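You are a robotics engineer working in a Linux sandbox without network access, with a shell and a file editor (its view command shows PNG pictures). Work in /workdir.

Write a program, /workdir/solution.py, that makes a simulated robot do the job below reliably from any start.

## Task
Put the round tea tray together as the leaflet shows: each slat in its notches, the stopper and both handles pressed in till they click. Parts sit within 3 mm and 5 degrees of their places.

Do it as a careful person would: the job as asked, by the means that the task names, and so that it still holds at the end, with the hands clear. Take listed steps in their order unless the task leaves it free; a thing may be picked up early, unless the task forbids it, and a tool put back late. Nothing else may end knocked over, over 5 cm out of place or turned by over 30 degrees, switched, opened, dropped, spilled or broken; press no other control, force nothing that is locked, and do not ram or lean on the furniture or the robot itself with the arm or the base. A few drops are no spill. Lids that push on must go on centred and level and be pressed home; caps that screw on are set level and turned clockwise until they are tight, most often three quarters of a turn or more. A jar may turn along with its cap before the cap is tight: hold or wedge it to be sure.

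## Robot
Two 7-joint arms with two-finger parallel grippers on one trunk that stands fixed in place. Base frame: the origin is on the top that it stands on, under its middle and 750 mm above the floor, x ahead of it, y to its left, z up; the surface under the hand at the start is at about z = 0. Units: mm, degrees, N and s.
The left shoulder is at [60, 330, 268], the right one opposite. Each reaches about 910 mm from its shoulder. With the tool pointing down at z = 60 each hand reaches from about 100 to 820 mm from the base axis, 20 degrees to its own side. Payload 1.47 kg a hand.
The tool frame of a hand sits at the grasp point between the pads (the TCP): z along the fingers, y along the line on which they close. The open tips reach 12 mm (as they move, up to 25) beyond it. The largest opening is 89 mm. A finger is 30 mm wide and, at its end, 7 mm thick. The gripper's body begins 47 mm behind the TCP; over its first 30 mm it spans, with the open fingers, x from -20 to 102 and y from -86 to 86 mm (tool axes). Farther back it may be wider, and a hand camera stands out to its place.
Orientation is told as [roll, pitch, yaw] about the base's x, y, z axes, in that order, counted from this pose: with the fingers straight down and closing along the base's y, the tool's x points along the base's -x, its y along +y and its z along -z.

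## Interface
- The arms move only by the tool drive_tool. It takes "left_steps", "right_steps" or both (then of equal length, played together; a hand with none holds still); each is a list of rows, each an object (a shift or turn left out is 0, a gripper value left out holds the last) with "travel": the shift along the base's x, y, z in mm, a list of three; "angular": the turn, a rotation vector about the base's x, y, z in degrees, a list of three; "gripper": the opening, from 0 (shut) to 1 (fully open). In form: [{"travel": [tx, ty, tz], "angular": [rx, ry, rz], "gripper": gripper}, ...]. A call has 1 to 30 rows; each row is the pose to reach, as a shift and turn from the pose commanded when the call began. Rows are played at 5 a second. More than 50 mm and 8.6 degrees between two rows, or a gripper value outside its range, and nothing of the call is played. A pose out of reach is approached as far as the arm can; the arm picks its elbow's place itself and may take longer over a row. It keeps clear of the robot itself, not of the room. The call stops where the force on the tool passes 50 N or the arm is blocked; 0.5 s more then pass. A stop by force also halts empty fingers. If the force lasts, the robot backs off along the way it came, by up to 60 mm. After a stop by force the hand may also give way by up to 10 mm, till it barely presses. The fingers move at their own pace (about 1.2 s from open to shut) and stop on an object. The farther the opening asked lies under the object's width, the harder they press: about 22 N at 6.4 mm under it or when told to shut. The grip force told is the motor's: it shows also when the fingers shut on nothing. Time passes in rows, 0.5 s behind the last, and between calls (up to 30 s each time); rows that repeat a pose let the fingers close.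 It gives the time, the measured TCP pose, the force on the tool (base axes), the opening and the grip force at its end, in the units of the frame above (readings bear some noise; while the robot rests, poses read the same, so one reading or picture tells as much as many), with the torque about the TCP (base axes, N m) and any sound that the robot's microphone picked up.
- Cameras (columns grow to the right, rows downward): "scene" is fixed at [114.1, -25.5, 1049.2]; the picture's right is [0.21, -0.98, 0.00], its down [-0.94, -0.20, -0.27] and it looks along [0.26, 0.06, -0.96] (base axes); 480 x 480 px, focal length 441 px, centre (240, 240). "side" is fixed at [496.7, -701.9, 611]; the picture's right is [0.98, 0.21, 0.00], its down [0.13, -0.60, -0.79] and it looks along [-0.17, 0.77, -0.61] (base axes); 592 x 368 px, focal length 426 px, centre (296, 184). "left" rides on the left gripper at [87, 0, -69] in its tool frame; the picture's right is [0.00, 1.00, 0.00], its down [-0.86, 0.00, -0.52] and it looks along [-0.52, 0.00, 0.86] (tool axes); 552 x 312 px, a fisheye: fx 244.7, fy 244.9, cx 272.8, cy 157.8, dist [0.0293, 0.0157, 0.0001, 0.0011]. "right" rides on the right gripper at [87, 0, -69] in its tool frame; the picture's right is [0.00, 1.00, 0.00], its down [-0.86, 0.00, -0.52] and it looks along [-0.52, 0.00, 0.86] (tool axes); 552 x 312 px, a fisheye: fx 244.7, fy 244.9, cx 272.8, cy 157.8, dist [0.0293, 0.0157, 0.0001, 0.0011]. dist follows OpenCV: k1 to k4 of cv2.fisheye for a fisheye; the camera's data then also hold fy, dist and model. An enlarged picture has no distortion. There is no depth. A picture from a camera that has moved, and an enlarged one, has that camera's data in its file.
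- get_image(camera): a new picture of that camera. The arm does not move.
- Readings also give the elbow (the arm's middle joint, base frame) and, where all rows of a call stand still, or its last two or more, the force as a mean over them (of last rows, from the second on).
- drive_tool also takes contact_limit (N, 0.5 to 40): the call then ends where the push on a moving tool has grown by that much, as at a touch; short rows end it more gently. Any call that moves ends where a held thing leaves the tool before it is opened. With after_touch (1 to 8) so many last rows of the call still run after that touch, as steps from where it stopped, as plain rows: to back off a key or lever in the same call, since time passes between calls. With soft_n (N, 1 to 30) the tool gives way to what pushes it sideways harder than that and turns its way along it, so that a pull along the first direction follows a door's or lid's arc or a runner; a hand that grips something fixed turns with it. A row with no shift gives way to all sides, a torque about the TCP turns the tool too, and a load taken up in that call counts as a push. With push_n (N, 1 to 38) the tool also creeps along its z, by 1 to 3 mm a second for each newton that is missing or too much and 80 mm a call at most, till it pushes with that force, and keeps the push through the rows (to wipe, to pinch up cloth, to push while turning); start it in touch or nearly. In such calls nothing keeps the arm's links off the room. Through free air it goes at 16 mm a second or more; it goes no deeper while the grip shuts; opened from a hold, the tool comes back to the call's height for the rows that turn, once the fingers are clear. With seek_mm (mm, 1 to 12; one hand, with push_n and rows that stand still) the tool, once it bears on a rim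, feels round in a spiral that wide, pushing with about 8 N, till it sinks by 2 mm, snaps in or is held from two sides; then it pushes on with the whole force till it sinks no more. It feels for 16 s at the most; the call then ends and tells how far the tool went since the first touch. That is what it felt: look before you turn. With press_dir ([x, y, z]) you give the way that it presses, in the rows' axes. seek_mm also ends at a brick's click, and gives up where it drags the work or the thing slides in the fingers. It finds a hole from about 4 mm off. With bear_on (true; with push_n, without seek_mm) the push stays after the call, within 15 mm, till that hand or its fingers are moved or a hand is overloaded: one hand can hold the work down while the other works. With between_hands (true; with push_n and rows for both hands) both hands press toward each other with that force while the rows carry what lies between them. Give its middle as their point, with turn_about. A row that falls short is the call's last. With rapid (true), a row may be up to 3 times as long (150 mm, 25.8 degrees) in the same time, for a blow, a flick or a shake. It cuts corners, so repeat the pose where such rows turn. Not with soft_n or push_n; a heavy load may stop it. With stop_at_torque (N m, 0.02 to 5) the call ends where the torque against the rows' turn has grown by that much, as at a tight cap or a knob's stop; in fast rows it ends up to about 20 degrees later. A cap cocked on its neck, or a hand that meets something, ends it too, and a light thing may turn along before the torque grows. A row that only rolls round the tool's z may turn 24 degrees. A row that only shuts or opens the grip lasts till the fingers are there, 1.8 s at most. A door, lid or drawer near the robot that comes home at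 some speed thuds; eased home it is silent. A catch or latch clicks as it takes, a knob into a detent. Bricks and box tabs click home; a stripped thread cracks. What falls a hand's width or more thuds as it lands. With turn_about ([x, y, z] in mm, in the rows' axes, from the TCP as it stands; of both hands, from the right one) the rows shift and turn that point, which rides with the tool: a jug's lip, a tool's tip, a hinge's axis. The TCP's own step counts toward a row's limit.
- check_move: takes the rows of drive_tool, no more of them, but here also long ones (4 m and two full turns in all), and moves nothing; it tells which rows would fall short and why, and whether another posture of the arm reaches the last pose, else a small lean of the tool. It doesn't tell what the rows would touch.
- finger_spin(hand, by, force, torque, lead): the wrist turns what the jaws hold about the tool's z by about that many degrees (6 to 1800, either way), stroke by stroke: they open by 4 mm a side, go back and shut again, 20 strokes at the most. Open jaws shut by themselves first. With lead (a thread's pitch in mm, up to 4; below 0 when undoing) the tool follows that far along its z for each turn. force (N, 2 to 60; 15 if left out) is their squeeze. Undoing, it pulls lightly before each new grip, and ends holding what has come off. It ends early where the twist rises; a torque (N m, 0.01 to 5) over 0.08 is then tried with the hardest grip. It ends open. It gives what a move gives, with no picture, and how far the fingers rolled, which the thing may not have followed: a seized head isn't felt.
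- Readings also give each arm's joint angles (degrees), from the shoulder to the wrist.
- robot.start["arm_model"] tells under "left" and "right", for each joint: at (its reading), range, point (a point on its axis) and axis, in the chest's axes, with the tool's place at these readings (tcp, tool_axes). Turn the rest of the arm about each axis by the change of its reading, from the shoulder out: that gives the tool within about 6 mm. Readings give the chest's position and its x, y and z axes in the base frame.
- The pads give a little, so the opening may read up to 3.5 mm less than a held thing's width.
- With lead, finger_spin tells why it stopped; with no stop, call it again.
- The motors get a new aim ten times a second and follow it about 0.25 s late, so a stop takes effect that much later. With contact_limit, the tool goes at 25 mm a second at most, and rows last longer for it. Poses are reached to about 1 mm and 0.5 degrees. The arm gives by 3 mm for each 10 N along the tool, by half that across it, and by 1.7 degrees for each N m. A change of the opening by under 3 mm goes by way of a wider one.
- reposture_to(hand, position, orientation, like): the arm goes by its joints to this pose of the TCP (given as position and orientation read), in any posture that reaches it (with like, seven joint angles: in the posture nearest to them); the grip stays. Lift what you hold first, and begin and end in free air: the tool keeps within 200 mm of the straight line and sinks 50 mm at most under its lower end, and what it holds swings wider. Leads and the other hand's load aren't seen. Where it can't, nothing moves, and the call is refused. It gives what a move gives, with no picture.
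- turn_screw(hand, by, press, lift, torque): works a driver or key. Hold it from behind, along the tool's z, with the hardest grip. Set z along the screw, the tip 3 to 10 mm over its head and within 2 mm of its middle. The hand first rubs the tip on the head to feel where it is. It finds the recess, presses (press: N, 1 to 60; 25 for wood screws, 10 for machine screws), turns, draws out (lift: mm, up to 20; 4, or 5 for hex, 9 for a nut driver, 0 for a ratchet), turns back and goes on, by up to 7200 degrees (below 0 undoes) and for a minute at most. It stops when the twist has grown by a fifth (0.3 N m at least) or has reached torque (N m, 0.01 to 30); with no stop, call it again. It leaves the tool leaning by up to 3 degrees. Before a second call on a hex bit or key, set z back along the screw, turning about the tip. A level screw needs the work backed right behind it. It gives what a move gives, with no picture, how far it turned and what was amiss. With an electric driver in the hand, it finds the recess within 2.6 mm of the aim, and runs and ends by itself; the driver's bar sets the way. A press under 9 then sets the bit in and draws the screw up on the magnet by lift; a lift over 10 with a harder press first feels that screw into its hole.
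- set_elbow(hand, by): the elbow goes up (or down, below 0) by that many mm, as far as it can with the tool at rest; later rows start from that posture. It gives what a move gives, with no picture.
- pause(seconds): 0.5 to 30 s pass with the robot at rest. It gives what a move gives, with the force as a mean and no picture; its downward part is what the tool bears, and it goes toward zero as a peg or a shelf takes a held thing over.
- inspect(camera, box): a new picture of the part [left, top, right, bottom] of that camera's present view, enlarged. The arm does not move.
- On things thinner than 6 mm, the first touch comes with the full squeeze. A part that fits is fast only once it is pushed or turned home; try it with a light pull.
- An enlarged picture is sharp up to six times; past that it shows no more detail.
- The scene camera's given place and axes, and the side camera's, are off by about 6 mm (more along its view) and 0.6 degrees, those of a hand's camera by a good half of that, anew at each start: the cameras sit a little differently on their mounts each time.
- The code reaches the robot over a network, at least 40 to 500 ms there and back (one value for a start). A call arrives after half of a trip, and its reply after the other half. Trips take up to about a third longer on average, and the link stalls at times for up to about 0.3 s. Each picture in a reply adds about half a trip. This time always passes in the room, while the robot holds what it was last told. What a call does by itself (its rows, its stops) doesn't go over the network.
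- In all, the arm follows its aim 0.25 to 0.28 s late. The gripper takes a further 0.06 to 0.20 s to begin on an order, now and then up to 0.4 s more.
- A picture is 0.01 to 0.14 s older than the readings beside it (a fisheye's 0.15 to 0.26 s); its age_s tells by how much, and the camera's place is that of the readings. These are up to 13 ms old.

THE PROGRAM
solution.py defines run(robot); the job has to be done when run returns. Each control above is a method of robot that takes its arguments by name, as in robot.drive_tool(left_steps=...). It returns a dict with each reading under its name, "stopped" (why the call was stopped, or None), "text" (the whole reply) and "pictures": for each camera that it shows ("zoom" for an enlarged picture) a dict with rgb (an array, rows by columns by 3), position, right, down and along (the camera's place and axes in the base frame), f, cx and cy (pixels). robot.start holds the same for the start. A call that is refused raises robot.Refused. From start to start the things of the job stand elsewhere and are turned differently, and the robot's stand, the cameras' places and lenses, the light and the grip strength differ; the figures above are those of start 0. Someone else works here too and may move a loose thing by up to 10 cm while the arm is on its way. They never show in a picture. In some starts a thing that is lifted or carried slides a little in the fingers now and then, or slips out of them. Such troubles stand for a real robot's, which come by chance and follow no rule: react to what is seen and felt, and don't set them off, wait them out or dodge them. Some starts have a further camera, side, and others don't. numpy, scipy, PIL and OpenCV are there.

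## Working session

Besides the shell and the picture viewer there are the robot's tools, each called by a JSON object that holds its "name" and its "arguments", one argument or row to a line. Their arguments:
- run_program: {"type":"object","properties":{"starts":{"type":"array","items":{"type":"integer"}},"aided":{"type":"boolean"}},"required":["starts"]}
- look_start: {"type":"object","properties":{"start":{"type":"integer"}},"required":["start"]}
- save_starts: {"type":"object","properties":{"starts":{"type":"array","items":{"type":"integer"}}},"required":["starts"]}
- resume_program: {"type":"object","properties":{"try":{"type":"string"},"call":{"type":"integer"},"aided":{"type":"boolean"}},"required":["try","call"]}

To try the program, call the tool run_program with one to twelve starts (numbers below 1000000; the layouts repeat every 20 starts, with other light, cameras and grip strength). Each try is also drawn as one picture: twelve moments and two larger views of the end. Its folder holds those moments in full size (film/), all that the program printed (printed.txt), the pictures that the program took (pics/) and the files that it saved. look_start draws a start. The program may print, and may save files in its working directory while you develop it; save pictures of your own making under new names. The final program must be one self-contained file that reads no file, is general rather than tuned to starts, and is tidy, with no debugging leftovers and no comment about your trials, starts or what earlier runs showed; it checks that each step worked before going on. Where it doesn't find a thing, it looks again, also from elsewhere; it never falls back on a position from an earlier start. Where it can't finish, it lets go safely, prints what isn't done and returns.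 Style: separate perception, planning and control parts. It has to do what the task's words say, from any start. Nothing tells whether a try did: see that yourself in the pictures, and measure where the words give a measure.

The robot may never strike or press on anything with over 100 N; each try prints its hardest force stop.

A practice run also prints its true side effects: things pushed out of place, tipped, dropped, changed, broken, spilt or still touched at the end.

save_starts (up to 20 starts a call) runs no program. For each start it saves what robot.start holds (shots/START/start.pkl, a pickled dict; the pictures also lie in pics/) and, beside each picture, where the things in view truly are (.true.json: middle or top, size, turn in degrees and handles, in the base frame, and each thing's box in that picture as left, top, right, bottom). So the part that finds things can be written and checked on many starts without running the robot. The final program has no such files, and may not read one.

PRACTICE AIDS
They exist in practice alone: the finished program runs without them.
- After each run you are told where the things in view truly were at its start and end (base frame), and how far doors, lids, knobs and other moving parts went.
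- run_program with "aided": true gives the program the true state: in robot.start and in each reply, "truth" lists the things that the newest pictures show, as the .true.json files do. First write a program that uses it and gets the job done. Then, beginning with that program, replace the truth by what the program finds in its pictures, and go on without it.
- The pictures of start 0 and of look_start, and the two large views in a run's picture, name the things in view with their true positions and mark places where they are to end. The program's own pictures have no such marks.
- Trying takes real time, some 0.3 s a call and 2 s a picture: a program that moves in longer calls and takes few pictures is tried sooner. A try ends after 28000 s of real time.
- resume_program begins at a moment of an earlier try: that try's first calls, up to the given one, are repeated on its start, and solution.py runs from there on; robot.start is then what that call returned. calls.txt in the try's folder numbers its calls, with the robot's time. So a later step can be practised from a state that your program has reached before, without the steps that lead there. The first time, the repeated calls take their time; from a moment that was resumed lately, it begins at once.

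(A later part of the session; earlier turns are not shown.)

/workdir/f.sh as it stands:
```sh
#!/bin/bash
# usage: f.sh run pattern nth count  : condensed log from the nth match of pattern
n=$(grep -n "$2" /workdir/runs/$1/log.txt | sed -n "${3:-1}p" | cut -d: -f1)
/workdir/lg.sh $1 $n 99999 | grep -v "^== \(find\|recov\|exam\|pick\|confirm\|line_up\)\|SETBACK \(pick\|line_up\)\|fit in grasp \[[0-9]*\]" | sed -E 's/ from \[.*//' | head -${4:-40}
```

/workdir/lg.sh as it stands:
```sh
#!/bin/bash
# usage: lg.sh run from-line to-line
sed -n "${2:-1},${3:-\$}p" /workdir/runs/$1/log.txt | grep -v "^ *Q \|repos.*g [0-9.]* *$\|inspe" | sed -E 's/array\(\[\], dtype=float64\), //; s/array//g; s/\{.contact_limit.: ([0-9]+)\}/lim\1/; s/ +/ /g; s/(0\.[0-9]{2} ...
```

{"name": "run_program", "arguments": {
  "starts": [740,742,743,744,745,746,750,752,756,758,759,763]
}}

```text
start 740: the program ran to its end; ended at 694 s after 456 calls; force stops 0; side effects: none; picture: runs/035_start740/film.png
truly, at the start (base frame, mm): longest dark slat middle [288.0, 245.0, 20.0], turned 0.0 degrees; long pale slat middle [251.0, 391.0, 17.0], turned 133.0 degrees; long pale slat middle [288.0, 303.0, 20.0], turned 0.0 degrees; short dark slat middle [289.0, 216.0, 20.0], turned 0.0 degrees; short dark slat middle [288.0, 274.0, 20.0], turned 0.0 degrees; short pale slat middle [454.0, 242.0, 15.0], turned -15.0 degrees; short pale slat middle [560.0, 239.0, 7.0], turned -78.0 degrees; notched bearer middle [287.0, -140.0, 12.0], turned -179.0 degrees; notched bearer middle [302.0, -206.0, 20.0], turned 0.0 degrees; brass handle middle [487.0, -295.0, 22.0], turned -26.0 degrees; brass handle middle [198.0, -299.0, 22.0], turned -156.0 degrees; red drain stopper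 middle [338.0, -294.0, 19.0], turned -90.0 degrees; kettle lid middle [506.0, -172.0, 207.0], turned to 80.0 degrees (shut 0.0, open 80.0); kettle lid button middle [502.0, -195.0, 148.0], slid to -0.0 (shut 0.0, open 3.0); slat board middle [333.0, 245.0, 7.0], turned -90.0 degrees; stoneware cup middle [468.0, -13.0, 35.0], turned 111.0 degrees
truly, at the end (base frame, mm): longest dark slat middle [301.0, 0.0, 35.0], turned -88.0 degrees; long pale slat middle [278.0, -1.0, 35.0], turned 91.0 degrees; long pale slat middle [324.0, 0.0, 35.0], turned -88.0 degrees; short dark slat middle [255.0, -2.0, 35.0], turned -88.0 degrees; short dark slat middle [347.0, -1.0, 35.0], turned -88.0 degrees; short pale slat middle [370.0, -1.0, 35.0], turned -89.0 degrees; short pale slat middle [231.0, 0.0, 35.0], turned -88.0 degrees; notched bearer middle [302.0, -27.0, 22.0], turned 180.0 degrees; notched bearer middle [300.0, 25.0, 22.0], turned 0.0 degrees; brass handle middle [301.0, -107.0, 55.0], turned 90.0 degrees; brass handle middle [302.0, 105.0, 55.0], turned 90.0 degrees; red drain stopper middle [301.0, -1.0, 15.0], turned -30.0 degrees; kettle lid middle [506.0, -172.0, 207.0], turned to 80.0 degrees (shut 0.0, open 80.0); kettle lid button middle [502.0, -195.0, 148.0], slid to -0.0 (shut 0.0, open 3.0); mobile phone middle [283.0, 394.0, 5.0], turned -84.0 degrees; slat board middle [333.0, 245.0, 7.0], turned -90.0 degrees
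truly, parts that move: kettle lid turns from 0 (shut) to 80 (open) degrees: 80 at the start, 80 to 80 on the way, 80 at the end; kettle lid button slides from 0 (shut) to 3 (open) mm: -0 at the start, -0 to -0 on the way, -0 at the end; earbud case lid turns from 0 (shut) to 100 (open) degrees: -0 at the start, -0 to -0 on the way, -0 at the end; kettle switch turns from 0 (shut) to 14 (open) degrees: 0 at the start, 0 to 0 on the way, 0 at the end; top desk drawer slides from 0 (shut) to 360 (open) mm: 0 at the start, 0 to 0 on the way, 0 at the end
long pale slat: the fingers met something on the way down
The tray is put together.
leant: 0 calls 456 real 1144 cpu 53

start 742: the program ran to its end; ended at 1120 s after 578 calls; force stops 0; side effects: none; picture: runs/035_start742/film.png
truly, at the start (base frame, mm): longest dark slat middle [317.0, 230.0, 20.0], turned 0.0 degrees; long pale slat middle [403.0, 174.0, 18.0], turned -172.0 degrees; long pale slat middle [317.0, 288.0, 20.0], turned 0.0 degrees; short dark slat middle [315.0, 396.0, 17.0], turned 146.0 degrees; short dark slat middle [317.0, 259.0, 20.0], turned 0.0 degrees; short pale slat middle [513.0, 323.0, 7.0], turned -4.0 degrees; short pale slat middle [561.0, 205.0, 7.0], turned 116.0 degrees; notched bearer middle [312.0, -163.0, 20.0], turned -6.0 degrees; notched bearer middle [309.0, -199.0, 20.0], turned -6.0 degrees; brass handle middle [209.0, -243.0, 11.0], turned -167.0 degrees; brass handle middle [343.0, -294.0, 14.0], turned -33.0 degrees; red drain stopper middle [257.0, -298.0, 19.0], turned -82.0 degrees; kettle lid middle [506.0, -172.0, 207.0], turned to 80.0 degrees (shut 0.0, open 80.0); kettle lid button middle [502.0, -195.0, 148.0], slid to -0.0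 (shut 0.0, open 3.0); stoneware cup middle [468.0, -13.0, 35.0], turned 111.0 degrees; electric kettle middle [511.0, -140.0, 74.0], turned -99.0 degrees
truly, at the end (base frame, mm): longest dark slat middle [303.0, -1.0, 35.0], turned -89.0 degrees; long pale slat middle [279.0, 0.0, 35.0], turned 91.0 degrees; long pale slat middle [325.0, -1.0, 35.0], turned -90.0 degrees; short dark slat middle [257.0, 0.0, 35.0], turned 90.0 degrees; short dark slat middle [348.0, -1.0, 35.0], turned -90.0 degrees; short pale slat middle [371.0, -1.0, 35.0], turned -90.0 degrees; short pale slat middle [234.0, -1.0, 35.0], turned 91.0 degrees; notched bearer middle [302.0, 26.0, 22.0], turned 0.0 degrees; notched bearer middle [303.0, -26.0, 22.0], turned 0.0 degrees; brass handle middle [302.0, -106.0, 55.0], turned -91.0 degrees; brass handle middle [302.0, 106.0, 55.0], turned -90.0 degrees; red drain stopper middle [302.0, 0.0, 15.0], turned -110.0 degrees; kettle lid middle [506.0, -172.0, 207.0], turned to 80.0 degrees (shut 0.0, open 80.0); kettle lid button middle [502.0, -195.0, 148.0], slid to -0.0 (shut 0.0, open 3.0); mobile phone middle [285.0, 400.0, 5.0], turned -102.0 degrees; bearer board middle [306.0, -225.0, 9.0], turned -96.0 degrees
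truly, parts that move: kettle lid turns from 0 (shut) to 80 (open) degrees: 80 at the start, 80 to 80 on the way, 80 at the end; kettle lid button slides from 0 (shut) to 3 (open) mm: -0 at the start, -0 to -0 on the way, -0 at the end; earbud case lid turns from 0 (shut) to 100 (open) degrees: -0 at the start, -0 to -0 on the way, -0 at the end; kettle switch turns from 0 (shut) to 14 (open) degrees: 0 at the start, 0 to 0 on the way, 0 at the end
short pale slat: it has moved
handle: the fingers met something on the way down
handle: it cannot be fitted from this grip
The tray is put together.
leant: 0 calls 577 real 1757 cpu 71

start 743: the program ran to its end; ended at 852 s after 544 calls; force stops 0; side effects: none; picture: runs/035_start743/film.png
truly, at the start (base frame, mm): longest dark slat middle [484.0, 262.0, 7.0], turned 87.0 degrees; long pale slat middle [267.0, 172.0, 20.0], turned 0.0 degrees; long pale slat middle [226.0, 319.0, 13.0], turned 13.0 degrees; short dark slat middle [267.0, 201.0, 20.0], turned 0.0 degrees; short dark slat middle [267.0, 259.0, 20.0], turned 0.0 degrees; short pale slat middle [417.0, 191.0, 18.0], turned -148.0 degrees; short pale slat middle [403.0, 296.0, 15.0], turned 179.0 degrees; notched bearer middle [258.0, -164.0, 20.0], turned 1.0 degrees; notched bearer middle [259.0, -200.0, 20.0], turned 1.0 degrees; brass handle middle [300.0, -241.0, 31.0], turned -89.0 degrees; brass handle middle [318.0, -272.0, 30.0], turned -87.0 degrees; red drain stopper middle [151.0, -248.0, 11.0], turned -159.0 degrees; kettle lid middle [456.0, -172.0, 207.0], turned to 80.0 degrees (shut 0.0, open 80.0); kettle lid button middle [452.0, -195.0, 148.0], slid to -0.0 (shut 0.0, open 3.0); electric kettle middle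 [461.0, -140.0, 74.0], turned -99.0 degrees; stoneware cup middle [418.0, -13.0, 35.0], turned 111.0 degrees
truly, at the end (base frame, mm): longest dark slat middle [251.0, 0.0, 35.0], turned 90.0 degrees; long pale slat middle [273.0, 0.0, 35.0], turned -90.0 degrees; long pale slat middle [228.0, 0.0, 35.0], turned -90.0 degrees; short dark slat middle [204.0, 0.0, 35.0], turned -90.0 degrees; short dark slat middle [296.0, 0.0, 35.0], turned -90.0 degrees; short pale slat middle [319.0, 0.0, 35.0], turned 90.0 degrees; short pale slat middle [181.0, 1.0, 35.0], turned 90.0 degrees; notched bearer middle [250.0, 26.0, 22.0], turned 0.0 degrees; notched bearer middle [250.0, -26.0, 22.0], turned 0.0 degrees; brass handle middle [251.0, -106.0, 55.0], turned -90.0 degrees; brass handle middle [252.0, 106.0, 55.0], turned -90.0 degrees; red drain stopper middle [251.0, 0.0, 15.0], turned 22.0 degrees; kettle lid middle [456.0, -172.0, 207.0], turned to 80.0 degrees (shut 0.0, open 80.0); kettle lid button middle [452.0, -195.0, 148.0], slid to -0.0 (shut 0.0, open 3.0); mobile phone middle [263.0, 379.0, 5.0], turned -84.0 degrees; earbud case lid middle [382.0, 446.0, 20.0], turned to -0.0 degrees (shut 0.0, open 100.0)
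truly, parts that move: kettle lid turns from 0 (shut) to 80 (open) degrees: 80 at the start, 80 to 80 on the way, 80 at the end; kettle lid button slides from 0 (shut) to 3 (open) mm: -0 at the start, -0 to -0 on the way, -0 at the end; earbud case lid turns from 0 (shut) to 100 (open) degrees: -0 at the start, -0 to -0 on the way, -0 at the end; kettle switch turns from 0 (shut) to 14 (open) degrees: 0 at the start, 0 to 0 on the way, 0 at the end
stopper: it lay too close to something to be gripped
stopper: the fingers met something on the way down
stopper: it lay too close to something to be gripped
stopper: the fingers met something on the way down
stopper: it lay too close to something to be gripped
stopper: it lay too close to something to be gripped
stopper: it cannot be fitted from this grip
The tray is put together.
leant: 0 calls 543 real 1447 cpu 71

start 744: the program ran to its end; ended at 873 s after 492 calls; force stops 0; side effects: none; picture: runs/035_start744/film.png
truly, at the start (base frame, mm): longest dark slat middle [269.0, 240.0, 20.0], turned -1.0 degrees; long pale slat middle [253.0, 136.0, 7.0], turned -178.0 degrees; long pale slat middle [375.0, 282.0, 19.0], turned 3.0 degrees; short dark slat middle [317.0, 201.0, 20.0], turned 0.0 degrees; short dark slat middle [256.0, 378.0, 17.0], turned 29.0 degrees; short pale slat middle [558.0, 206.0, 7.0], turned -50.0 degrees; short pale slat middle [459.0, 227.0, 15.0], turned -176.0 degrees; notched bearer middle [281.0, -163.0, 20.0], turned 3.0 degrees; notched bearer middle [283.0, -199.0, 20.0], turned 3.0 degrees; brass handle middle [517.0, -307.0, 22.0], turned 130.0 degrees; brass handle middle [205.0, -362.0, 22.0], turned 37.0 degrees; red drain stopper middle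 [280.0, -304.0, 19.0], turned -80.0 degrees; kettle lid middle [506.0, -172.0, 207.0], turned to 80.0 degrees (shut 0.0, open 80.0); kettle lid button middle [502.0, -195.0, 148.0], slid to -0.0 (shut 0.0, open 3.0); stoneware cup middle [468.0, -13.0, 35.0], turned 111.0 degrees; electric kettle middle [511.0, -140.0, 74.0], turned -99.0 degrees
truly, at the end (base frame, mm): longest dark slat middle [301.0, -1.0, 35.0], turned -90.0 degrees; long pale slat middle [279.0, -1.0, 35.0], turned -91.0 degrees; long pale slat middle [324.0, -1.0, 35.0], turned -90.0 degrees; short dark slat middle [348.0, -1.0, 35.0], turned -90.0 degrees; short dark slat middle [256.0, 1.0, 35.0], turned -90.0 degrees; short pale slat middle [233.0, 1.0, 35.0], turned 90.0 degrees; short pale slat middle [370.0, 0.0, 35.0], turned 90.0 degrees; notched bearer middle [302.0, -26.0, 22.0], turned 0.0 degrees; notched bearer middle [302.0, 26.0, 22.0], turned 0.0 degrees; brass handle middle [301.0, -106.0, 55.0], turned 90.0 degrees; brass handle middle [302.0, 106.0, 55.0], turned 90.0 degrees; red drain stopper middle [302.0, 0.0, 15.0], turned -19.0 degrees; kettle lid middle [506.0, -172.0, 207.0], turned to 80.0 degrees (shut 0.0, open 80.0); kettle lid button middle [502.0, -195.0, 148.0], slid to -0.0 (shut 0.0, open 3.0); mobile phone middle [291.0, 402.0, 5.0], turned -84.0 degrees; bearer board middle [285.0, -225.0, 9.0], turned -87.0 degrees
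truly, parts that move: kettle lid turns from 0 (shut) to 80 (open) degrees: 80 at the start, 80 to 80 on the way, 80 at the end; kettle lid button slides from 0 (shut) to 3 (open) mm: -0 at the start, -0 to -0 on the way, -0 at the end; earbud case lid turns from 0 (shut) to 100 (open) degrees: -0 at the start, -0 to -0 on the way, -0 at the end; kettle switch turns from 0 (shut) to 14 (open) degrees: 0 at the start, 0 to 0 on the way, 0 at the end
long pale slat: the fingers met something on the way down
long pale slat: the fingers met something on the way down
long pale slat: it lay too close to something to be gripped
long pale slat: the fingers met something on the way down
The tray is put together.
leant: 0 calls 492 real 1411 cpu 60

start 745: the program ran to its end; ended at 972 s after 590 calls; force stops 0; side effects: none; picture: runs/035_start745/film.png
truly, at the start (base frame, mm): longest dark slat middle [267.0, 280.0, 20.0], turned 0.0 degrees; long pale slat middle [267.0, 222.0, 20.0], turned 0.0 degrees; long pale slat middle [267.0, 338.0, 20.0], turned 0.0 degrees; short dark slat middle [267.0, 251.0, 20.0], turned 0.0 degrees; short dark slat middle [221.0, 438.0, 17.0], turned -30.0 degrees; short pale slat middle [388.0, 253.0, 20.0], turned -117.0 degrees; short pale slat middle [480.0, 236.0, 12.0], turned 118.0 degrees; notched bearer middle [230.0, -116.0, 20.0], turned 9.0 degrees; notched bearer middle [170.0, -177.0, 20.0], turned -172.0 degrees; brass handle middle [225.0, -260.0, 10.0], turned -39.0 degrees; brass handle middle [181.0, -311.0, 22.0], turned 39.0 degrees; red drain stopper middle [323.0, -281.0, 11.0], turned -53.0 degrees; kettle lid middle [456.0, -122.0, 207.0], turned to 80.0 degrees (shut 0.0,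 open 80.0); kettle lid button middle [452.0, -145.0, 148.0], slid to -0.0 (shut 0.0, open 3.0); earbud case lid middle [382.0, 496.0, 20.0], turned to -0.0 degrees (shut 0.0, open 100.0); electric kettle middle [461.0, -90.0, 74.0], turned -99.0 degrees
truly, at the end (base frame, mm): longest dark slat middle [251.0, 49.0, 35.0], turned -90.0 degrees; long pale slat middle [273.0, 50.0, 35.0], turned -90.0 degrees; long pale slat middle [228.0, 49.0, 35.0], turned -90.0 degrees; short dark slat middle [296.0, 49.0, 35.0], turned -90.0 degrees; short dark slat middle [205.0, 49.0, 35.0], turned -90.0 degrees; short pale slat middle [320.0, 50.0, 35.0], turned 90.0 degrees; short pale slat middle [182.0, 50.0, 35.0], turned 90.0 degrees; notched bearer middle [251.0, 76.0, 22.0], turned 0.0 degrees; notched bearer middle [250.0, 24.0, 22.0], turned 0.0 degrees; brass handle middle [252.0, -56.0, 55.0], turned -90.0 degrees; brass handle middle [252.0, 156.0, 55.0], turned 91.0 degrees; red drain stopper middle [252.0, 50.0, 15.0], turned 157.0 degrees; kettle lid middle [456.0, -122.0, 207.0], turned to 80.0 degrees (shut 0.0, open 80.0); kettle lid button middle [452.0, -145.0, 148.0], slid to -0.0 (shut 0.0, open 3.0); slat board middle [312.0, 280.0, 7.0], turned -90.0 degrees; cleaning cloth middle [345.0, -411.0, 5.0]
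truly, parts that move: kettle lid turns from 0 (shut) to 80 (open) degrees: 80 at the start, 80 to 80 on the way, 80 at the end; kettle lid button slides from 0 (shut) to 3 (open) mm: -0 at the start, -0 to -0 on the way, -0 at the end; earbud case lid turns from 0 (shut) to 100 (open) degrees: -0 at the start, -0 to -0 on the way, -0 at the end; kettle switch turns from 0 (shut) to 14 (open) degrees: 0 at the start, 0 to 0 on the way, 0 at the end
bearer: it slipped out of the fingers
The tray is put together.
leant: 0 calls 590 real 1626 cpu 83

start 746: the program ran to its end; ended at 877 s after 520 calls; force stops 0; side effects: none; picture: runs/035_start746/film.png
truly, at the start (base frame, mm): longest dark slat middle [338.0, 333.0, 20.0], turned 0.0 degrees; long pale slat middle [288.0, 490.0, 17.0], turned -164.0 degrees; long pale slat middle [338.0, 391.0, 20.0], turned 0.0 degrees; short dark slat middle [248.0, 288.0, 17.0], turned -9.0 degrees; short dark slat middle [338.0, 362.0, 20.0], turned 0.0 degrees; short pale slat middle [457.0, 357.0, 20.0], turned 75.0 degrees; short pale slat middle [561.0, 323.0, 12.0], turned 180.0 degrees; notched bearer middle [300.0, -40.0, 4.0], turned 0.0 degrees; notched bearer middle [207.0, -239.0, 12.0], turned 178.0 degrees; brass handle middle [407.0, -73.0, 22.0], turned 4.0 degrees; brass handle middle [455.0, -187.0, 22.0], turned 48.0 degrees; red drain stopper middle [222.0, -161.0, 19.0], turned -135.0 degrees; kettle lid middle [506.0, -72.0, 207.0], turned to 80.0 degrees (shut 0.0, open 80.0); kettle lid button middle [502.0, -95.0, 148.0], slid to -0.0 (shut 0.0, open 3.0); electric kettle middle [511.0, -40.0, 74.0], turned -99.0 degrees; slat board middle [383.0, 333.0, 7.0], turned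 -90.0 degrees
truly, at the end (base frame, mm): longest dark slat middle [302.0, 99.0, 35.0], turned -89.0 degrees; long pale slat middle [279.0, 98.0, 35.0], turned 91.0 degrees; long pale slat middle [324.0, 99.0, 35.0], turned -89.0 degrees; short dark slat middle [347.0, 99.0, 35.0], turned -89.0 degrees; short dark slat middle [256.0, 98.0, 35.0], turned -89.0 degrees; short pale slat middle [371.0, 98.0, 35.0], turned -89.0 degrees; short pale slat middle [232.0, 100.0, 35.0], turned -89.0 degrees; notched bearer middle [301.0, 126.0, 22.0], turned -180.0 degrees; notched bearer middle [302.0, 74.0, 22.0], turned -180.0 degrees; brass handle middle [302.0, -6.0, 55.0], turned -89.0 degrees; brass handle middle [302.0, 206.0, 55.0], turned 90.0 degrees; red drain stopper middle [302.0, 100.0, 15.0], turned -106.0 degrees; slat board middle [383.0, 333.0, 7.0], turned -90.0 degrees; cleaning cloth middle [395.0, -361.0, 5.0]; kettle lid middle [506.0, -72.0, 207.0], turned to 80.0 degrees (shut 0.0, open 80.0); kettle lid button middle [502.0, -95.0, 148.0], slid to -0.0 (shut 0.0, open 3.0)
truly, parts that move: kettle lid turns from 0 (shut) to 80 (open) degrees: 80 at the start, 80 to 80 on the way, 80 at the end; kettle lid button slides from 0 (shut) to 3 (open) mm: -0 at the start, -0 to -0 on the way, -0 at the end; kettle switch turns from 0 (shut) to 14 (open) degrees: 0 at the start, 0 to 0 on the way, 0 at the end; earbud case lid turns from 0 (shut) to 100 (open) degrees: -0 at the start, -0 to -0 on the way, -0 at the end
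bearer: it lay too close to something to be gripped
short pale slat: it did not go in
The tray is put together.
leant: 0 calls 520 real 1416 cpu 54

start 750: the program ran to its end; ended at 717 s after 433 calls; force stops 0; side effects: none; picture: runs/035_start750/film.png
truly, at the start (base frame, mm): longest dark slat middle [296.0, 226.0, 20.0], turned 0.0 degrees; long pale slat middle [296.0, 168.0, 20.0], turned 0.0 degrees; long pale slat middle [296.0, 284.0, 20.0], turned 0.0 degrees; short dark slat middle [296.0, 197.0, 20.0], turned 0.0 degrees; short dark slat middle [327.0, 380.0, 17.0], turned 0.0 degrees; short pale slat middle [469.0, 317.0, 13.0], turned -143.0 degrees; short pale slat middle [546.0, 228.0, 7.0], turned 73.0 degrees; notched bearer middle [304.0, -165.0, 20.0], turned 4.0 degrees; notched bearer middle [306.0, -201.0, 20.0], turned 4.0 degrees; brass handle middle [320.0, -258.0, 30.0], turned 79.0 degrees; brass handle middle [518.0, -293.0, 22.0], turned 113.0 degrees; red drain stopper middle [197.0, -306.0, 11.0], turned -95.0 degrees; kettle lid middle [506.0, -172.0, 207.0], turned to 80.0 degrees (shut 0.0, open 80.0); kettle lid button middle [502.0, -195.0, 148.0], slid to -0.0 (shut 0.0, open 3.0); earbud case lid middle [432.0, 446.0, 20.0], turned to -0.0 degrees (shut 0.0, open 100.0); slat board middle [341.0, 227.0, 7.0], turned -90.0 degrees
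truly, at the end (base frame, mm): longest dark slat middle [301.0, 0.0, 35.0], turned -90.0 degrees; long pale slat middle [278.0, 0.0, 35.0], turned -90.0 degrees; long pale slat middle [323.0, 0.0, 35.0], turned -90.0 degrees; short dark slat middle [347.0, 1.0, 35.0], turned -90.0 degrees; short dark slat middle [255.0, 1.0, 35.0], turned -90.0 degrees; short pale slat middle [232.0, 1.0, 35.0], turned 90.0 degrees; short pale slat middle [369.0, 1.0, 35.0], turned -90.0 degrees; notched bearer middle [301.0, -26.0, 22.0], turned 0.0 degrees; notched bearer middle [301.0, 26.0, 22.0], turned 0.0 degrees; brass handle middle [302.0, 106.0, 55.0], turned 91.0 degrees; brass handle middle [301.0, -106.0, 55.0], turned 90.0 degrees; red drain stopper middle [302.0, 0.0, 15.0], turned 115.0 degrees; kettle lid middle [506.0, -172.0, 207.0], turned to 80.0 degrees (shut 0.0, open 80.0); kettle lid button middle [502.0, -195.0, 148.0], slid to -0.0 (shut 0.0, open 3.0); mobile phone middle [305.0, 399.0, 5.0], turned -106.0 degrees; bearer board middle [308.0, -227.0, 9.0], turned -86.0 degrees
truly, parts that move: kettle lid turns from 0 (shut) to 80 (open) degrees: 80 at the start, 80 to 80 on the way, 80 at the end; kettle lid button slides from 0 (shut) to 3 (open) mm: -0 at the start, -0 to -0 on the way, -0 at the end; earbud case lid turns from 0 (shut) to 100 (open) degrees: -0 at the start, -0 to -0 on the way, -0 at the end; kettle switch turns from 0 (shut) to 14 (open) degrees: 0 at the start, 0 to 0 on the way, 0 at the end
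The tray is put together.
leant: 0 calls 433 real 1148 cpu 45

start 752: the program ran to its end; ended at 911 s after 504 calls; force stops 0; side effects: none; picture: runs/035_start752/film.png
truly, at the start (base frame, mm): longest dark slat middle [267.0, 280.0, 20.0], turned 0.0 degrees; long pale slat middle [266.0, 214.0, 20.0], turned 167.0 degrees; long pale slat middle [267.0, 338.0, 20.0], turned 0.0 degrees; short dark slat middle [321.0, 399.0, 17.0], turned -148.0 degrees; short dark slat middle [267.0, 309.0, 20.0], turned 0.0 degrees; short pale slat middle [510.0, 231.0, 7.0], turned 164.0 degrees; short pale slat middle [444.0, 372.0, 7.0], turned 178.0 degrees; notched bearer middle [247.0, -109.0, 20.0], turned 1.0 degrees; notched bearer middle [210.0, -175.0, 18.0], turned 0.0 degrees; brass handle middle [352.0, -198.0, 10.0], turned 10.0 degrees; brass handle middle [154.0, -309.0, 22.0], turned 47.0 degrees; red drain stopper middle [157.0, -239.0, 19.0], turned 8.0 degrees; kettle lid middle [456.0, -122.0, 207.0], turned to 80.0 degrees (shut 0.0, open 80.0); kettle lid button middle [452.0, -145.0, 148.0], slid to -0.0 (shut 0.0, open 3.0); bottle cap middle [650.0, 523.0, 174.0], turned -52.0 degrees; earbud case lid middle [382.0, 496.0, 20.0], turned to -0.0 degrees (shut 0.0, open 100.0)
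truly, at the end (base frame, mm): longest dark slat middle [251.0, 50.0, 35.0], turned -89.0 degrees; long pale slat middle [274.0, 50.0, 35.0], turned 91.0 degrees; long pale slat middle [228.0, 50.0, 35.0], turned -89.0 degrees; short dark slat middle [206.0, 50.0, 35.0], turned 91.0 degrees; short dark slat middle [297.0, 50.0, 35.0], turned -89.0 degrees; short pale slat middle [320.0, 51.0, 35.0], turned -89.0 degrees; short pale slat middle [182.0, 51.0, 35.0], turned 91.0 degrees; notched bearer middle [250.0, 76.0, 22.0], turned 0.0 degrees; notched bearer middle [252.0, 24.0, 22.0], turned -180.0 degrees; brass handle middle [252.0, -56.0, 55.0], turned -90.0 degrees; brass handle middle [252.0, 156.0, 55.0], turned 91.0 degrees; red drain stopper middle [252.0, 50.0, 15.0], turned -13.0 degrees; kettle lid middle [456.0, -122.0, 207.0], turned to 80.0 degrees (shut 0.0, open 80.0); kettle lid button middle [452.0, -145.0, 148.0], slid to -0.0 (shut 0.0, open 3.0); slat board middle [312.0, 280.0, 6.0], turned -90.0 degrees; cleaning cloth middle [345.0, -411.0, 5.0]
truly, parts that move: kettle lid turns from 0 (shut) to 80 (open) degrees: 80 at the start, 80 to 80 on the way, 80 at the end; kettle lid button slides from 0 (shut) to 3 (open) mm: -0 at the start, -0 to -0 on the way, -0 at the end; earbud case lid turns from 0 (shut) to 100 (open) degrees: -0 at the start, -0 to -0 on the way, -0 at the end; kettle switch turns from 0 (shut) to 14 (open) degrees: 0 at the start, 0 to 0 on the way, 0 at the end
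The tray is put together.
leant: 0 calls 504 real 1458 cpu 59

start 756: the program ran to its end; ended at 1168 s after 663 calls; force stops 0; side effects: none; picture: runs/035_start756/film.png
truly, at the start (base frame, mm): longest dark slat middle [442.0, 249.0, 15.0], turned -10.0 degrees; long pale slat middle [221.0, 227.0, 20.0], turned -11.0 degrees; long pale slat middle [242.0, 403.0, 17.0], turned 110.0 degrees; short dark slat middle [234.0, 271.0, 20.0], turned 172.0 degrees; short dark slat middle [467.0, 207.0, 15.0], turned -177.0 degrees; short pale slat middle [354.0, 377.0, 17.0], turned -99.0 degrees; short pale slat middle [444.0, 320.0, 15.0], turned -42.0 degrees; notched bearer middle [274.0, -160.0, 20.0], turned 6.0 degrees; notched bearer middle [278.0, -196.0, 20.0], turned 6.0 degrees; brass handle middle [360.0, -291.0, 16.0], turned 96.0 degrees; brass handle middle [455.0, -291.0, 22.0], turned -15.0 degrees; red drain stopper middle [301.0, -345.0, 11.0], turned -5.0 degrees; kettle lid middle [506.0, -172.0, 207.0], turned to 80.0 degrees (shut 0.0, open 80.0); kettle lid button middle [502.0, -195.0, 148.0], slid to -0.0 (shut 0.0, open 3.0); stoneware cup middle [468.0, -13.0, 35.0], turned 111.0 degrees; electric kettle middle [511.0, -140.0, 74.0], turned -99.0 degrees
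truly, at the end (base frame, mm): longest dark slat middle [303.0, 0.0, 35.0], turned -90.0 degrees; long pale slat middle [326.0, -1.0, 35.0], turned -90.0 degrees; long pale slat middle [280.0, -1.0, 35.0], turned 90.0 degrees; short dark slat middle [257.0, 0.0, 35.0], turned 90.0 degrees; short dark slat middle [349.0, -1.0, 35.0], turned 90.0 degrees; short pale slat middle [234.0, -1.0, 35.0], turned 90.0 degrees; short pale slat middle [372.0, 0.0, 35.0], turned -90.0 degrees; notched bearer middle [303.0, 26.0, 22.0], turned 0.0 degrees; notched bearer middle [303.0, -27.0, 22.0], turned 0.0 degrees; brass handle middle [302.0, -106.0, 55.0], turned 90.0 degrees; brass handle middle [302.0, 106.0, 56.0], turned 90.0 degrees; red drain stopper middle [302.0, 0.0, 15.0], turned 56.0 degrees; kettle lid middle [506.0, -172.0, 207.0], turned to 80.0 degrees (shut 0.0, open 80.0); kettle lid button middle [502.0, -195.0, 148.0], slid to -0.0 (shut 0.0, open 3.0); slat board middle [321.0, 263.0, 7.0], turned -98.0 degrees; mobile phone middle [292.0, 417.0, 5.0], turned -91.0 degrees
truly, parts that move: kettle lid turns from 0 (shut) to 80 (open) degrees: 80 at the start, 80 to 80 on the way, 80 at the end; kettle lid button slides from 0 (shut) to 3 (open) mm: -0 at the start, -0 to -0 on the way, -0 at the end; earbud case lid turns from 0 (shut) to 100 (open) degrees: -0 at the start, -0 to -0 on the way, -0 at the end; kettle switch turns from 0 (shut) to 14 (open) degrees: 0 at the start, 0 to 0 on the way, 0 at the end
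handle: it was not made out in the fingers
handle: it lay too close to something to be gripped
handle: the fingers met something on the way down
handle: it lay too close to something to be gripped
handle: the fingers met something on the way down
handle: it lay too close to something to be gripped
handle: it cannot be fitted from this grip
handle: the fingers did not close on it as they should
The tray is put together.
leant: 0 calls 658 real 1835 cpu 92

start 758: the program ran to its end; ended at 853 s after 442 calls; force stops 0; side effects: none; picture: runs/035_start758/film.png
truly, at the start (base frame, mm): longest dark slat middle [267.0, 180.0, 20.0], turned 0.0 degrees; long pale slat middle [267.0, 122.0, 20.0], turned 0.0 degrees; long pale slat middle [370.0, 286.0, 13.0], turned 80.0 degrees; short dark slat middle [267.0, 151.0, 20.0], turned 0.0 degrees; short dark slat middle [216.0, 307.0, 17.0], turned 145.0 degrees; short pale slat middle [478.0, 253.0, 13.0], turned 157.0 degrees; short pale slat middle [536.0, 170.0, 7.0], turned 105.0 degrees; notched bearer middle [243.0, -208.0, 20.0], turned 1.0 degrees; notched bearer middle [243.0, -244.0, 20.0], turned 1.0 degrees; brass handle middle [363.0, -211.0, 22.0], turned 7.0 degrees; brass handle middle [254.0, -328.0, 30.0], turned 106.0 degrees; red drain stopper middle [406.0, -330.0, 11.0], turned -19.0 degrees; kettle lid middle [456.0, -222.0, 207.0], turned to 80.0 degrees (shut 0.0, open 80.0); kettle lid button middle [452.0, -245.0, 148.0], slid to -0.0 (shut 0.0, open 3.0); stoneware cup middle [418.0, -63.0, 35.0], turned 111.0 degrees; electric kettle middle [461.0, -190.0, 74.0], turned -99.0 degrees
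truly, at the end (base frame, mm): longest dark slat middle [250.0, -51.0, 35.0], turned -89.0 degrees; long pale slat middle [228.0, -50.0, 35.0], turned -89.0 degrees; long pale slat middle [273.0, -51.0, 35.0], turned -89.0 degrees; short dark slat middle [296.0, -50.0, 35.0], turned -89.0 degrees; short dark slat middle [205.0, -50.0, 35.0], turned 91.0 degrees; short pale slat middle [182.0, -51.0, 35.0], turned -89.0 degrees; short pale slat middle [320.0, -49.0, 35.0], turned 91.0 degrees; notched bearer middle [251.0, -76.0, 22.0], turned 0.0 degrees; notched bearer middle [250.0, -24.0, 22.0], turned 0.0 degrees; brass handle middle [252.0, -156.0, 55.0], turned -90.0 degrees; brass handle middle [251.0, 56.0, 55.0], turned 90.0 degrees; red drain stopper middle [251.0, -50.0, 15.0], turned 49.0 degrees; kettle lid middle [456.0, -222.0, 207.0], turned to 80.0 degrees (shut 0.0, open 80.0); kettle lid button middle [452.0, -245.0, 148.0], slid to -0.0 (shut 0.0, open 3.0); earbud case lid middle [382.0, 396.0, 20.0], turned to -0.0 degrees (shut 0.0, open 100.0); mobile phone middle [263.0, 329.0, 5.0], turned -84.0 degrees
truly, parts that move: kettle lid turns from 0 (shut) to 80 (open) degrees: 80 at the start, 80 to 80 on the way, 80 at the end; kettle lid button slides from 0 (shut) to 3 (open) mm: -0 at the start, -0 to -0 on the way, -0 at the end; earbud case lid turns from 0 (shut) to 100 (open) degrees: -0 at the start, -0 to -0 on the way, -0 at the end; kettle switch turns from 0 (shut) to 14 (open) degrees: 0 at the start, 0 to 0 on the way, 0 at the end
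handle: it did not click
The tray is put together.
leant: 0 calls 442 real 1306 cpu 53

start 759: the program ran to its end; ended at 854 s after 509 calls; force stops 0; side effects: none; picture: runs/035_start759/film.png
truly, at the start (base frame, mm): longest dark slat middle [319.0, 229.0, 20.0], turned 0.0 degrees; long pale slat middle [319.0, 171.0, 20.0], turned 0.0 degrees; long pale slat middle [396.0, 300.0, 19.0], turned 5.0 degrees; short dark slat middle [319.0, 200.0, 20.0], turned 0.0 degrees; short dark slat middle [232.0, 322.0, 16.0], turned 95.0 degrees; short pale slat middle [325.0, 378.0, 17.0], turned 26.0 degrees; short pale slat middle [544.0, 215.0, 11.0], turned 134.0 degrees; notched bearer middle [290.0, -240.0, 20.0], turned -93.0 degrees; notched bearer middle [278.0, -136.0, 12.0], turned 179.0 degrees; brass handle middle [233.0, -245.0, 30.0], turned -135.0 degrees; brass handle middle [396.0, -333.0, 10.0], turned 66.0 degrees; red drain stopper middle [258.0, -191.0, 18.0], turned 113.0 degrees; kettle lid middle [506.0, -172.0, 207.0], turned to 80.0 degrees (shut 0.0, open 80.0); kettle lid button middle [502.0, -195.0, 148.0], slid to -0.0 (shut 0.0, open 3.0); electric kettle middle [511.0, -140.0, 74.0], turned -99.0 degrees; stoneware cup middle [469.0, -13.0, 35.0], turned 111.0 degrees
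truly, at the end (base frame, mm): longest dark slat middle [302.0, 1.0, 35.0], turned -90.0 degrees; long pale slat middle [279.0, 0.0, 35.0], turned -91.0 degrees; long pale slat middle [325.0, 2.0, 35.0], turned -90.0 degrees; short dark slat middle [348.0, 1.0, 35.0], turned -91.0 degrees; short dark slat middle [257.0, 0.0, 35.0], turned 89.0 degrees; short pale slat middle [372.0, 1.0, 35.0], turned -91.0 degrees; short pale slat middle [233.0, 1.0, 35.0], turned 89.0 degrees; notched bearer middle [302.0, 26.0, 22.0], turned 180.0 degrees; notched bearer middle [302.0, -26.0, 22.0], turned 180.0 degrees; brass handle middle [302.0, -106.0, 55.0], turned -89.0 degrees; brass handle middle [302.0, 106.0, 55.0], turned 89.0 degrees; red drain stopper middle [302.0, 0.0, 15.0], turned -151.0 degrees; kettle lid middle [506.0, -172.0, 207.0], turned to 80.0 degrees (shut 0.0, open 80.0); kettle lid button middle [502.0, -195.0, 148.0], slid to -0.0 (shut 0.0, open 3.0); mobile phone middle [304.0, 403.0, 5.0], turned -63.0 degrees; bearer board middle [301.0, -232.0, 9.0], turned -90.0 degrees
truly, parts that move: kettle lid turns from 0 (shut) to 80 (open) degrees: 80 at the start, 80 to 80 on the way, 80 at the end; kettle lid button slides from 0 (shut) to 3 (open) mm: -0 at the start, -0 to -0 on the way, -0 at the end; earbud case lid turns from 0 (shut) to 100 (open) degrees: -0 at the start, -0 to -0 on the way, -0 at the end; kettle switch turns from 0 (shut) to 14 (open) degrees: 0 at the start, 0 to 0 on the way, 0 at the end
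short pale slat: the fingers did not close on it as they should
The tray is put together.
leant: 0 calls 509 real 1405 cpu 56

start 763: the program ran to its end; ended at 644 s after 439 calls; force stops 0; side effects: none; picture: runs/035_start763/film.png
truly, at the start (base frame, mm): longest dark slat middle [484.0, 262.0, 7.0], turned 87.0 degrees; long pale slat middle [267.0, 172.0, 20.0], turned 0.0 degrees; long pale slat middle [226.0, 319.0, 13.0], turned 13.0 degrees; short dark slat middle [267.0, 201.0, 20.0], turned 0.0 degrees; short dark slat middle [267.0, 259.0, 20.0], turned 0.0 degrees; short pale slat middle [417.0, 191.0, 18.0], turned -148.0 degrees; short pale slat middle [403.0, 296.0, 15.0], turned 179.0 degrees; notched bearer middle [258.0, -164.0, 20.0], turned 1.0 degrees; notched bearer middle [259.0, -200.0, 20.0], turned 1.0 degrees; brass handle middle [300.0, -241.0, 31.0], turned -89.0 degrees; brass handle middle [318.0, -272.0, 30.0], turned -87.0 degrees; red drain stopper middle [151.0, -248.0, 11.0], turned -159.0 degrees; kettle lid middle [456.0, -172.0, 207.0], turned to 80.0 degrees (shut 0.0, open 80.0); bottle cap middle [650.0, 473.0, 174.0], turned -52.0 degrees; kettle lid button middle [452.0, -195.0, 148.0], slid to -0.0 (shut 0.0, open 3.0); earbud case lid middle [382.0, 446.0, 20.0], turned to -0.0 degrees (shut 0.0, open 100.0)
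truly, at the end (base frame, mm): longest dark slat middle [252.0, 0.0, 35.0], turned 89.0 degrees; long pale slat middle [275.0, 0.0, 35.0], turned -91.0 degrees; long pale slat middle [229.0, 0.0, 35.0], turned -91.0 degrees; short dark slat middle [206.0, 0.0, 35.0], turned -91.0 degrees; short dark slat middle [298.0, -1.0, 35.0], turned -91.0 degrees; short pale slat middle [321.0, -1.0, 35.0], turned 89.0 degrees; short pale slat middle [183.0, 0.0, 35.0], turned 89.0 degrees; notched bearer middle [252.0, 26.0, 22.0], turned 0.0 degrees; notched bearer middle [252.0, -27.0, 22.0], turned 0.0 degrees; brass handle middle [251.0, -106.0, 55.0], turned -90.0 degrees; brass handle middle [252.0, 106.0, 55.0], turned -90.0 degrees; red drain stopper middle [252.0, 0.0, 15.0], turned -46.0 degrees; kettle lid middle [456.0, -172.0, 207.0], turned to 80.0 degrees (shut 0.0, open 80.0); kettle lid button middle [452.0, -195.0, 148.0], slid to -0.0 (shut 0.0, open 3.0); mobile phone middle [263.0, 380.0, 5.0], turned -84.0 degrees; earbud case lid middle [382.0, 446.0, 20.0], turned to -0.0 degrees (shut 0.0, open 100.0)
truly, parts that move: kettle lid turns from 0 (shut) to 80 (open) degrees: 80 at the start, 80 to 80 on the way, 80 at the end; kettle lid button slides from 0 (shut) to 3 (open) mm: -0 at the start, -0 to -0 on the way, -0 at the end; earbud case lid turns from 0 (shut) to 100 (open) degrees: -0 at the start, -0 to -0 on the way, -0 at the end; kettle switch turns from 0 (shut) to 14 (open) degrees: 0 at the start, 0 to 0 on the way, 0 at the end
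short pale slat: the fingers met something on the way down
The tray is put together.
leant: 0 calls 439 real 1109 cpu 51
```

```bash
cd /workdir; n=$(grep -n "== insert" runs/035_start756/log.txt | tail -2 | head -1 | cut -d: -f1); ./lg.sh 035_start756 $n 99999 | grep -n "== insert" ; ./f.sh 035_start756 "== insert" 11 14; echo; ./f.sh 035_start756 "== insert" 12 16; echo ---758; n=$(grep -n "did not click" runs/035_start758/log.txt | head -1 | cut -d: -f1); ./lg.sh 035_start758 $((n-42)) $((n+60)) | grep -v "^== \(find\|recov\|exam\|pick\|confirm\|line_up\)" | cut -c1-150
```

```text
1:== insert right handle[0. 106.1 55.3] [310.3 105.9 79.1] yaw 1.1 pitch 0.4 roll 179.8
232:== insert left handle[0. -106.1 55.3] [297.8 -106.3 81.2] yaw -0.0 pitch 0.2 roll 179.4
== insert right handle[0. 106.1 55.3] [310.3 105.9 79.1] yaw 1.1 pitch 0.4 roll 179.8
 #389 r (2, [-0.2, -0., 0.1]) -> [310.3, 105.8, 110.0] F [0.4, 0.5, -0.8] o 8.6 
 #390 r (5, [0., 0., -18.4]) lim4 -> [309.3, 105.5, 90.7] F [-0.3, 0.0, -0.2] o 8.6 
 #391 r (18, [0., 0., -16.]) lim6 -> [310.2, 106.1, 78.9] F [-0.7, 0.9, 0.3] o 8.6 row 17 : TOUCH {'heard': 'snap'}
 #392 r (2, 0.19) -> [310.8, 106.1, 78.9] F [0.4, 0.6, -0.6] o 17.0 
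 #393 r (6, [-0.2, 0.1, 25.]) lim6 -> [310.8, 105.9, 104.1] F [0.3, 0.0, 0.1] o 17.0 
 #394 r (3, [0., 0., 35.]) -> [310.4, 105.5, 137.5] F [-0.1, -1.0, -0.8] o 17.0 
 m_tub [395, 399] [302.7 -0.2 0.] yaw -0.2 pitch 0.0 roll 0.0 s 0.83 l 292
 m_tub [395, 399] [302.7 -0.2 0.] yaw -0.2 pitch 0.0 roll 0.0 s 0.83 l 292
== fill handle[0. -106.1 55.3]
 m_part [402, 404] handle [360. -292.1 15.3] yaw -83.4 pitch -28.4 roll 91.4 s 0.74 l 251
== fetch handle[360. -292.1 15.3]
 #405 r (2, 0.22) -> [359.8, -290.1, 112.7] F [0.7, 0.0, 0.5] o 20.1 
 #409 check r (6, [6.8, -52.9, -56.]) -> [366.3, -207.1, 94.6] F [-0.8, -0.3, 0.1] o 20.1 {'every row is in reach': ''}

== insert left handle[0. -106.1 55.3] [297.8 -106.3 81.2] yaw -0.0 pitch 0.2 roll 179.4
 #639 l (2, [0.1, -0.1, -0.1]) -> [297.6, -106.8, 110.6] F [-0.1, 0.7, -0.1] o 7.5 
 #640 l (4, [0., 0., -17.7]) lim4 -> [296.7, -106.6, 93.4] F [-0.1, -0.2, 0.0] o 7.5 
 #641 l (18, [0., 0., -16.]) lim6 -> [298.1, -106.1, 81.2] F [-0.2, 0.6, -0.7] o 7.5 row 17 : TOUCH 
 #642 l (11, [0., 0., -9.8]) lim8 -> [297.8, -106.3, 81.3] F [-0.7, -0.2, 0.9] o 7.5 row 6 : TOUCH {'heard': 'snap'}
 #643 l (2, 0.18) -> [297.8, -106.3, 81.3] F [-0.5, 0.2, 0.7] o 16.6 
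 #644 l (6, [-0.1, 0.2, 25.]) lim6 -> [297.6, -105.6, 107.7] F [0.2, 0.5, 0.4] o 16.6 
 #645 l (3, [0., 0., 35.]) -> [297.5, -106.0, 141.3] F [-0.2, 0.0, 0.6] o 16.6 
 m_tub [646, 649] [302.4 -0.1 -0.] yaw -0.1 pitch 0.0 roll -0.0 s 0.84 l 234
 m_tub [646, 649] [302.4 -0.1 -0.] yaw -0.1 pitch 0.0 roll -0.0 s 0.84 l 234
== review
 m_tub [652, 654, 657] [302.6 -0.3 -0.] yaw -0.1 pitch 0.0 roll 0.0 s 0.83 l 266
 m_tub [652, 654, 657] [302.6 -0.3 -0.] yaw -0.1 pitch 0.0 roll 0.0 s 0.83 l 266
 m_fitted [652, 654, 657] longest dark slat [303.9 -0.4 35.6] yaw 89.8 pitch 0.3 roll -0.0 s 0.72 l 493
 m_fitted [652, 654, 657] long pale slat [325.8 -0.8 36.2] yaw 89.8 pitch 0.3 roll -0.0 s 0.66 l 507
 m_fitted [652, 654, 657] long pale slat [280.7 -0.7 36.2] yaw 90.0 pitch 0.3 roll -0.0 s 0.71 l 495
---758
 fit in grasp [345] handle [253.9 -327. 30.6] yaw 16.6 pitch -0.9 roll 0.3 s 0.72 l 184 from [254.4 -327.3 31.1] yaw 16.9 pitch -0.8 roll 0.8
 fit in grasp [339, 341, 345] handle [254.2 -327.1 30.6] yaw 16.7 pitch -0.7 roll 0.4 s 0.72 l 186 from [254.4 -327.3 31.1] yaw 16.9 pitch -0.8 roll 0
 #346 r (5, [-0.8, 0.4, -31.5]) lim5 -> [262.8, -325.1, 68.7] F [-0.2, -0.9, -0.3] o 17.2 
 #347 r (11, [-0.2, 0.1, -14.]) lim3 -> [263.6, -325.9, 54.8] F [0.3, -0.1, 0.6] o 17.2 
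 #348 r (2, 0.0) -> [263.5, -325.8, 54.8] F [0.1, -0.6, -1.0] o 8.2 
 #349 r (8, [0., 0., 9.]) lim8 -> [261.9, -326.1, 63.9] F [0.0, 0.8, -0.7] o 8.2 
 #350 r (7, [0., 0., 46.8]) lim8 -> [262.1, -325.3, 110.9] F [-0.4, 0.0, -0.6] o 8.2 
 m_held [353] handle [251.9 55.5 85.9] yaw 1.0 pitch 5.4 roll -0.2 s 0.60 l 70
 check_held [] handle [251.4 55.5 85.4] yaw 0.4 pitch 0.0 roll 0.2 s 0.68 l 52
 m_held [353, 356] handle [251.5 55.6 83.7] yaw -0.3 pitch 3.7 roll 0.7 s 0.67 l 83
 held [-8.5 -0.1 26.1] yaw 0.7 pitch -3.7 roll -179.5 8
 m_tub [353] [251.7 -50.2 -0.] yaw 0.4 pitch 0.0 roll -0.0 s 0.85 l 159
== insert right handle[0. 106.1 55.3] [261.3 56.1 80.8] yaw 0.9 pitch -3.7 roll 179.6
 #357 r (2, [1.1, 0.2, -0.1]) -> [261.6, 56.2, 109.6] F [0.2, -0.2, -0.2] o 8.2 
 #358 r (4, [0., 0., -17.]) lim4 -> [261.4, 55.5, 91.5] F [-0.6, 0.6, -1.3] o 8.2 
 #359 r (18, [0., 0., -16.]) lim6 -> [261.9, 56.3, 80.6] F [1.1, 0.9, -3.7] o 8.2 row 16 : TOUCH {'heard': 'snap'}
 #360 r (2, 0.19) -> [261.9, 56.2, 80.5] F [0.5, -0.3, 0.0] o 17.1 {'heard': 'pop'}
 #361 r (6, [1.6, 0.2, 24.9]) lim6 -> [263.3, 56.6, 107.3] F [0.1, -0.7, -0.4] o 17.1 
 #362 r (3, [0., 0., 35.]) -> [262.6, 55.7, 141.3] F [0.3, -0.7, -0.1] o 17.1 
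== press_home handle[251.1 55.9 55.3]
 #363 l (2, 0.0) -> [329.2, 134.0, 211.4] F [0.5, -0.4, 0.9] o 0.0 
 #366 check l (2, [0., -0., -20.]) -> [251.0, 55.9, 120.2] F [0.0, 0.6, 0.3] o 0.0 {'every row is in reach': ''}
 #367 l (2, [0., -0., -5.]) lim3 -> [251.2, 56.0, 114.9] F [0.1, 0.1, 0.0] o 0.0 
 #368 l (18, [0., 0., -20.]) lim3 -> [251.3, 55.9, 100.5] F [-0.1, -0.1, -0.3] o 0.0 row 15 : TOUCH {'heard': 'snap'}
 #369 l (5, [0., 0., 50.]) -> [250.4, 55.5, 149.9] F [0.2, -0.5, 0.4] o 0.0 {'heard': 'pop'}
 SETBACK insert Setback it did not click
 m_part [371, 373] handle [251.6 55.6 55.6] yaw 0.9 pitch 0.4 roll 1.6 s 0.76 l 204
== fetch handle[251.6 55.6 55.6]
 #374 l (2, 0.19) -> [251.5, 57.4, 152.7] F [-0.2, 0.2, 0.0] o 16.8 
 #376 check l (3, [0.3, 1.3, -45.]) -> [259.2, 53.4, 125.1] F [0.6, -0.8, -0.6] o 16.8 {'every row is in reach': ''}
== grasp left T [259.4 55.1 80.2] yaw 0.9 pitch 0.4 roll -178.4 grip (8, 0.0, [8., 0., 24.6]) handle[251.6 55.6 55.6]
 fit in grasp [377] handle [251.4 55.7 55.1] yaw 0.7 pitch 0.4 roll 1.0 s 0.78 l 185 from [251.6 55.6 55.6] yaw 0.9 pitch 0.4 roll 1.6
 fit in grasp [371, 373, 377] handle [251.6 55.8 55.1] yaw 0.8 pitch 0.2 roll 1.3 s 0.76 l 197 from [251.6 55.6 55.6] yaw 0.9 pitch 0.4 roll 1.6
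 #378 l (5, [0.2, 1., -31.5]) lim5 -> [260.2, 54.8, 94.1] F [-0.3, -0.1, 1.4] o 16.8 
 #379 l (11, [0.1, 0.4, -14.]) lim3 -> [259.3, 54.9, 80.3] F [0.1, -0.3, -0.2] o 16.8 
 #380 l (2, 0.0) -> [259.3, 55.1, 80.3] F [0.2, 0.1, -1.0] o 8.2 {'heard': 'snap'}
 #381 l (8, [0., 0., 9.]) lim8 -> [259.2, 54.9, 88.9] F [0.8, 0.7, -0.5] o 8.2 {'heard': 'pop'}
 #382 l (4, [0., 0., 22.2]) lim8 -> [259.8, 55.1, 110.5] F [-0.1, 0.0, -0.8] o 8.2 
 m_held [384] handle [249.1 56.2 83.8] yaw -1.7 pitch 6.0 roll -2.1 s 0.61 l 77
 check_held [] handle [250.4 55.2 85.8] yaw 0.1 pitch 0.3 roll 0.1 s 0.71 l 55
 m_held [384, 387] handle [251.6 55. 87.] yaw 0.9 pitch 0.1 roll -0.5 s 0.79 l 79
 held [-7.3 0.3 24.] yaw -0.5 pitch 0.2 roll 179.4 8
 m_tub [384] [251.7 -50.6 0.] yaw 0.4 pitch 0.0 roll -0.0 s 0.81 l 159
== insert left handle[0. 106.1 55.3] [258.2 55.7 79.3] yaw -0.1 pitch 0.3 roll -179.4
 #388 l (2, [-0.8, -0.2, -0.1]) -> [258.6, 55.7, 110.2] F [-0.2, -0.3, -1.5] o 8.2 
 #389 l (5, [0., 0., -19.3]) lim4 -> [257.9, 55.5, 91.8] F [-0.2, 0.7, -0.4] o 8.2 
 #390 l (18, [0., 0., -16.]) lim6 -> [258.7, 56.0, 80.3] F [-0.1, -0.2, 0.9] o 8.2 row 16 : TOUCH {'heard': 'snap'}
 #391 l (2, 0.19) -> [259.0, 55.0, 80.2] F [-0.3, -0.5, -0.1] o 17.4 
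 #392 l (6, [-0.1, -0.3, 25.]) lim6 -> [259.0, 54.7, 106.4] F [0.2, 0.1, 0.7] o 17.4 
 #393 l (3, [0., 0., 35.]) -> [257.5, 55.6, 141.1] F [0.0, 0.3, -0.7] o 17.4 
 m_tub [394, 398] [251.6 -50.3 -0.] yaw 0.2 pitch 0.0 roll -0.0 s 0.83 l 284
 m_tub [394, 398] [251.6 -50.3 -0.] yaw 0.2 pitch 0.0 roll -0.0 s 0.83 l 284
== fill handle[0. -106.1 55.3]
```

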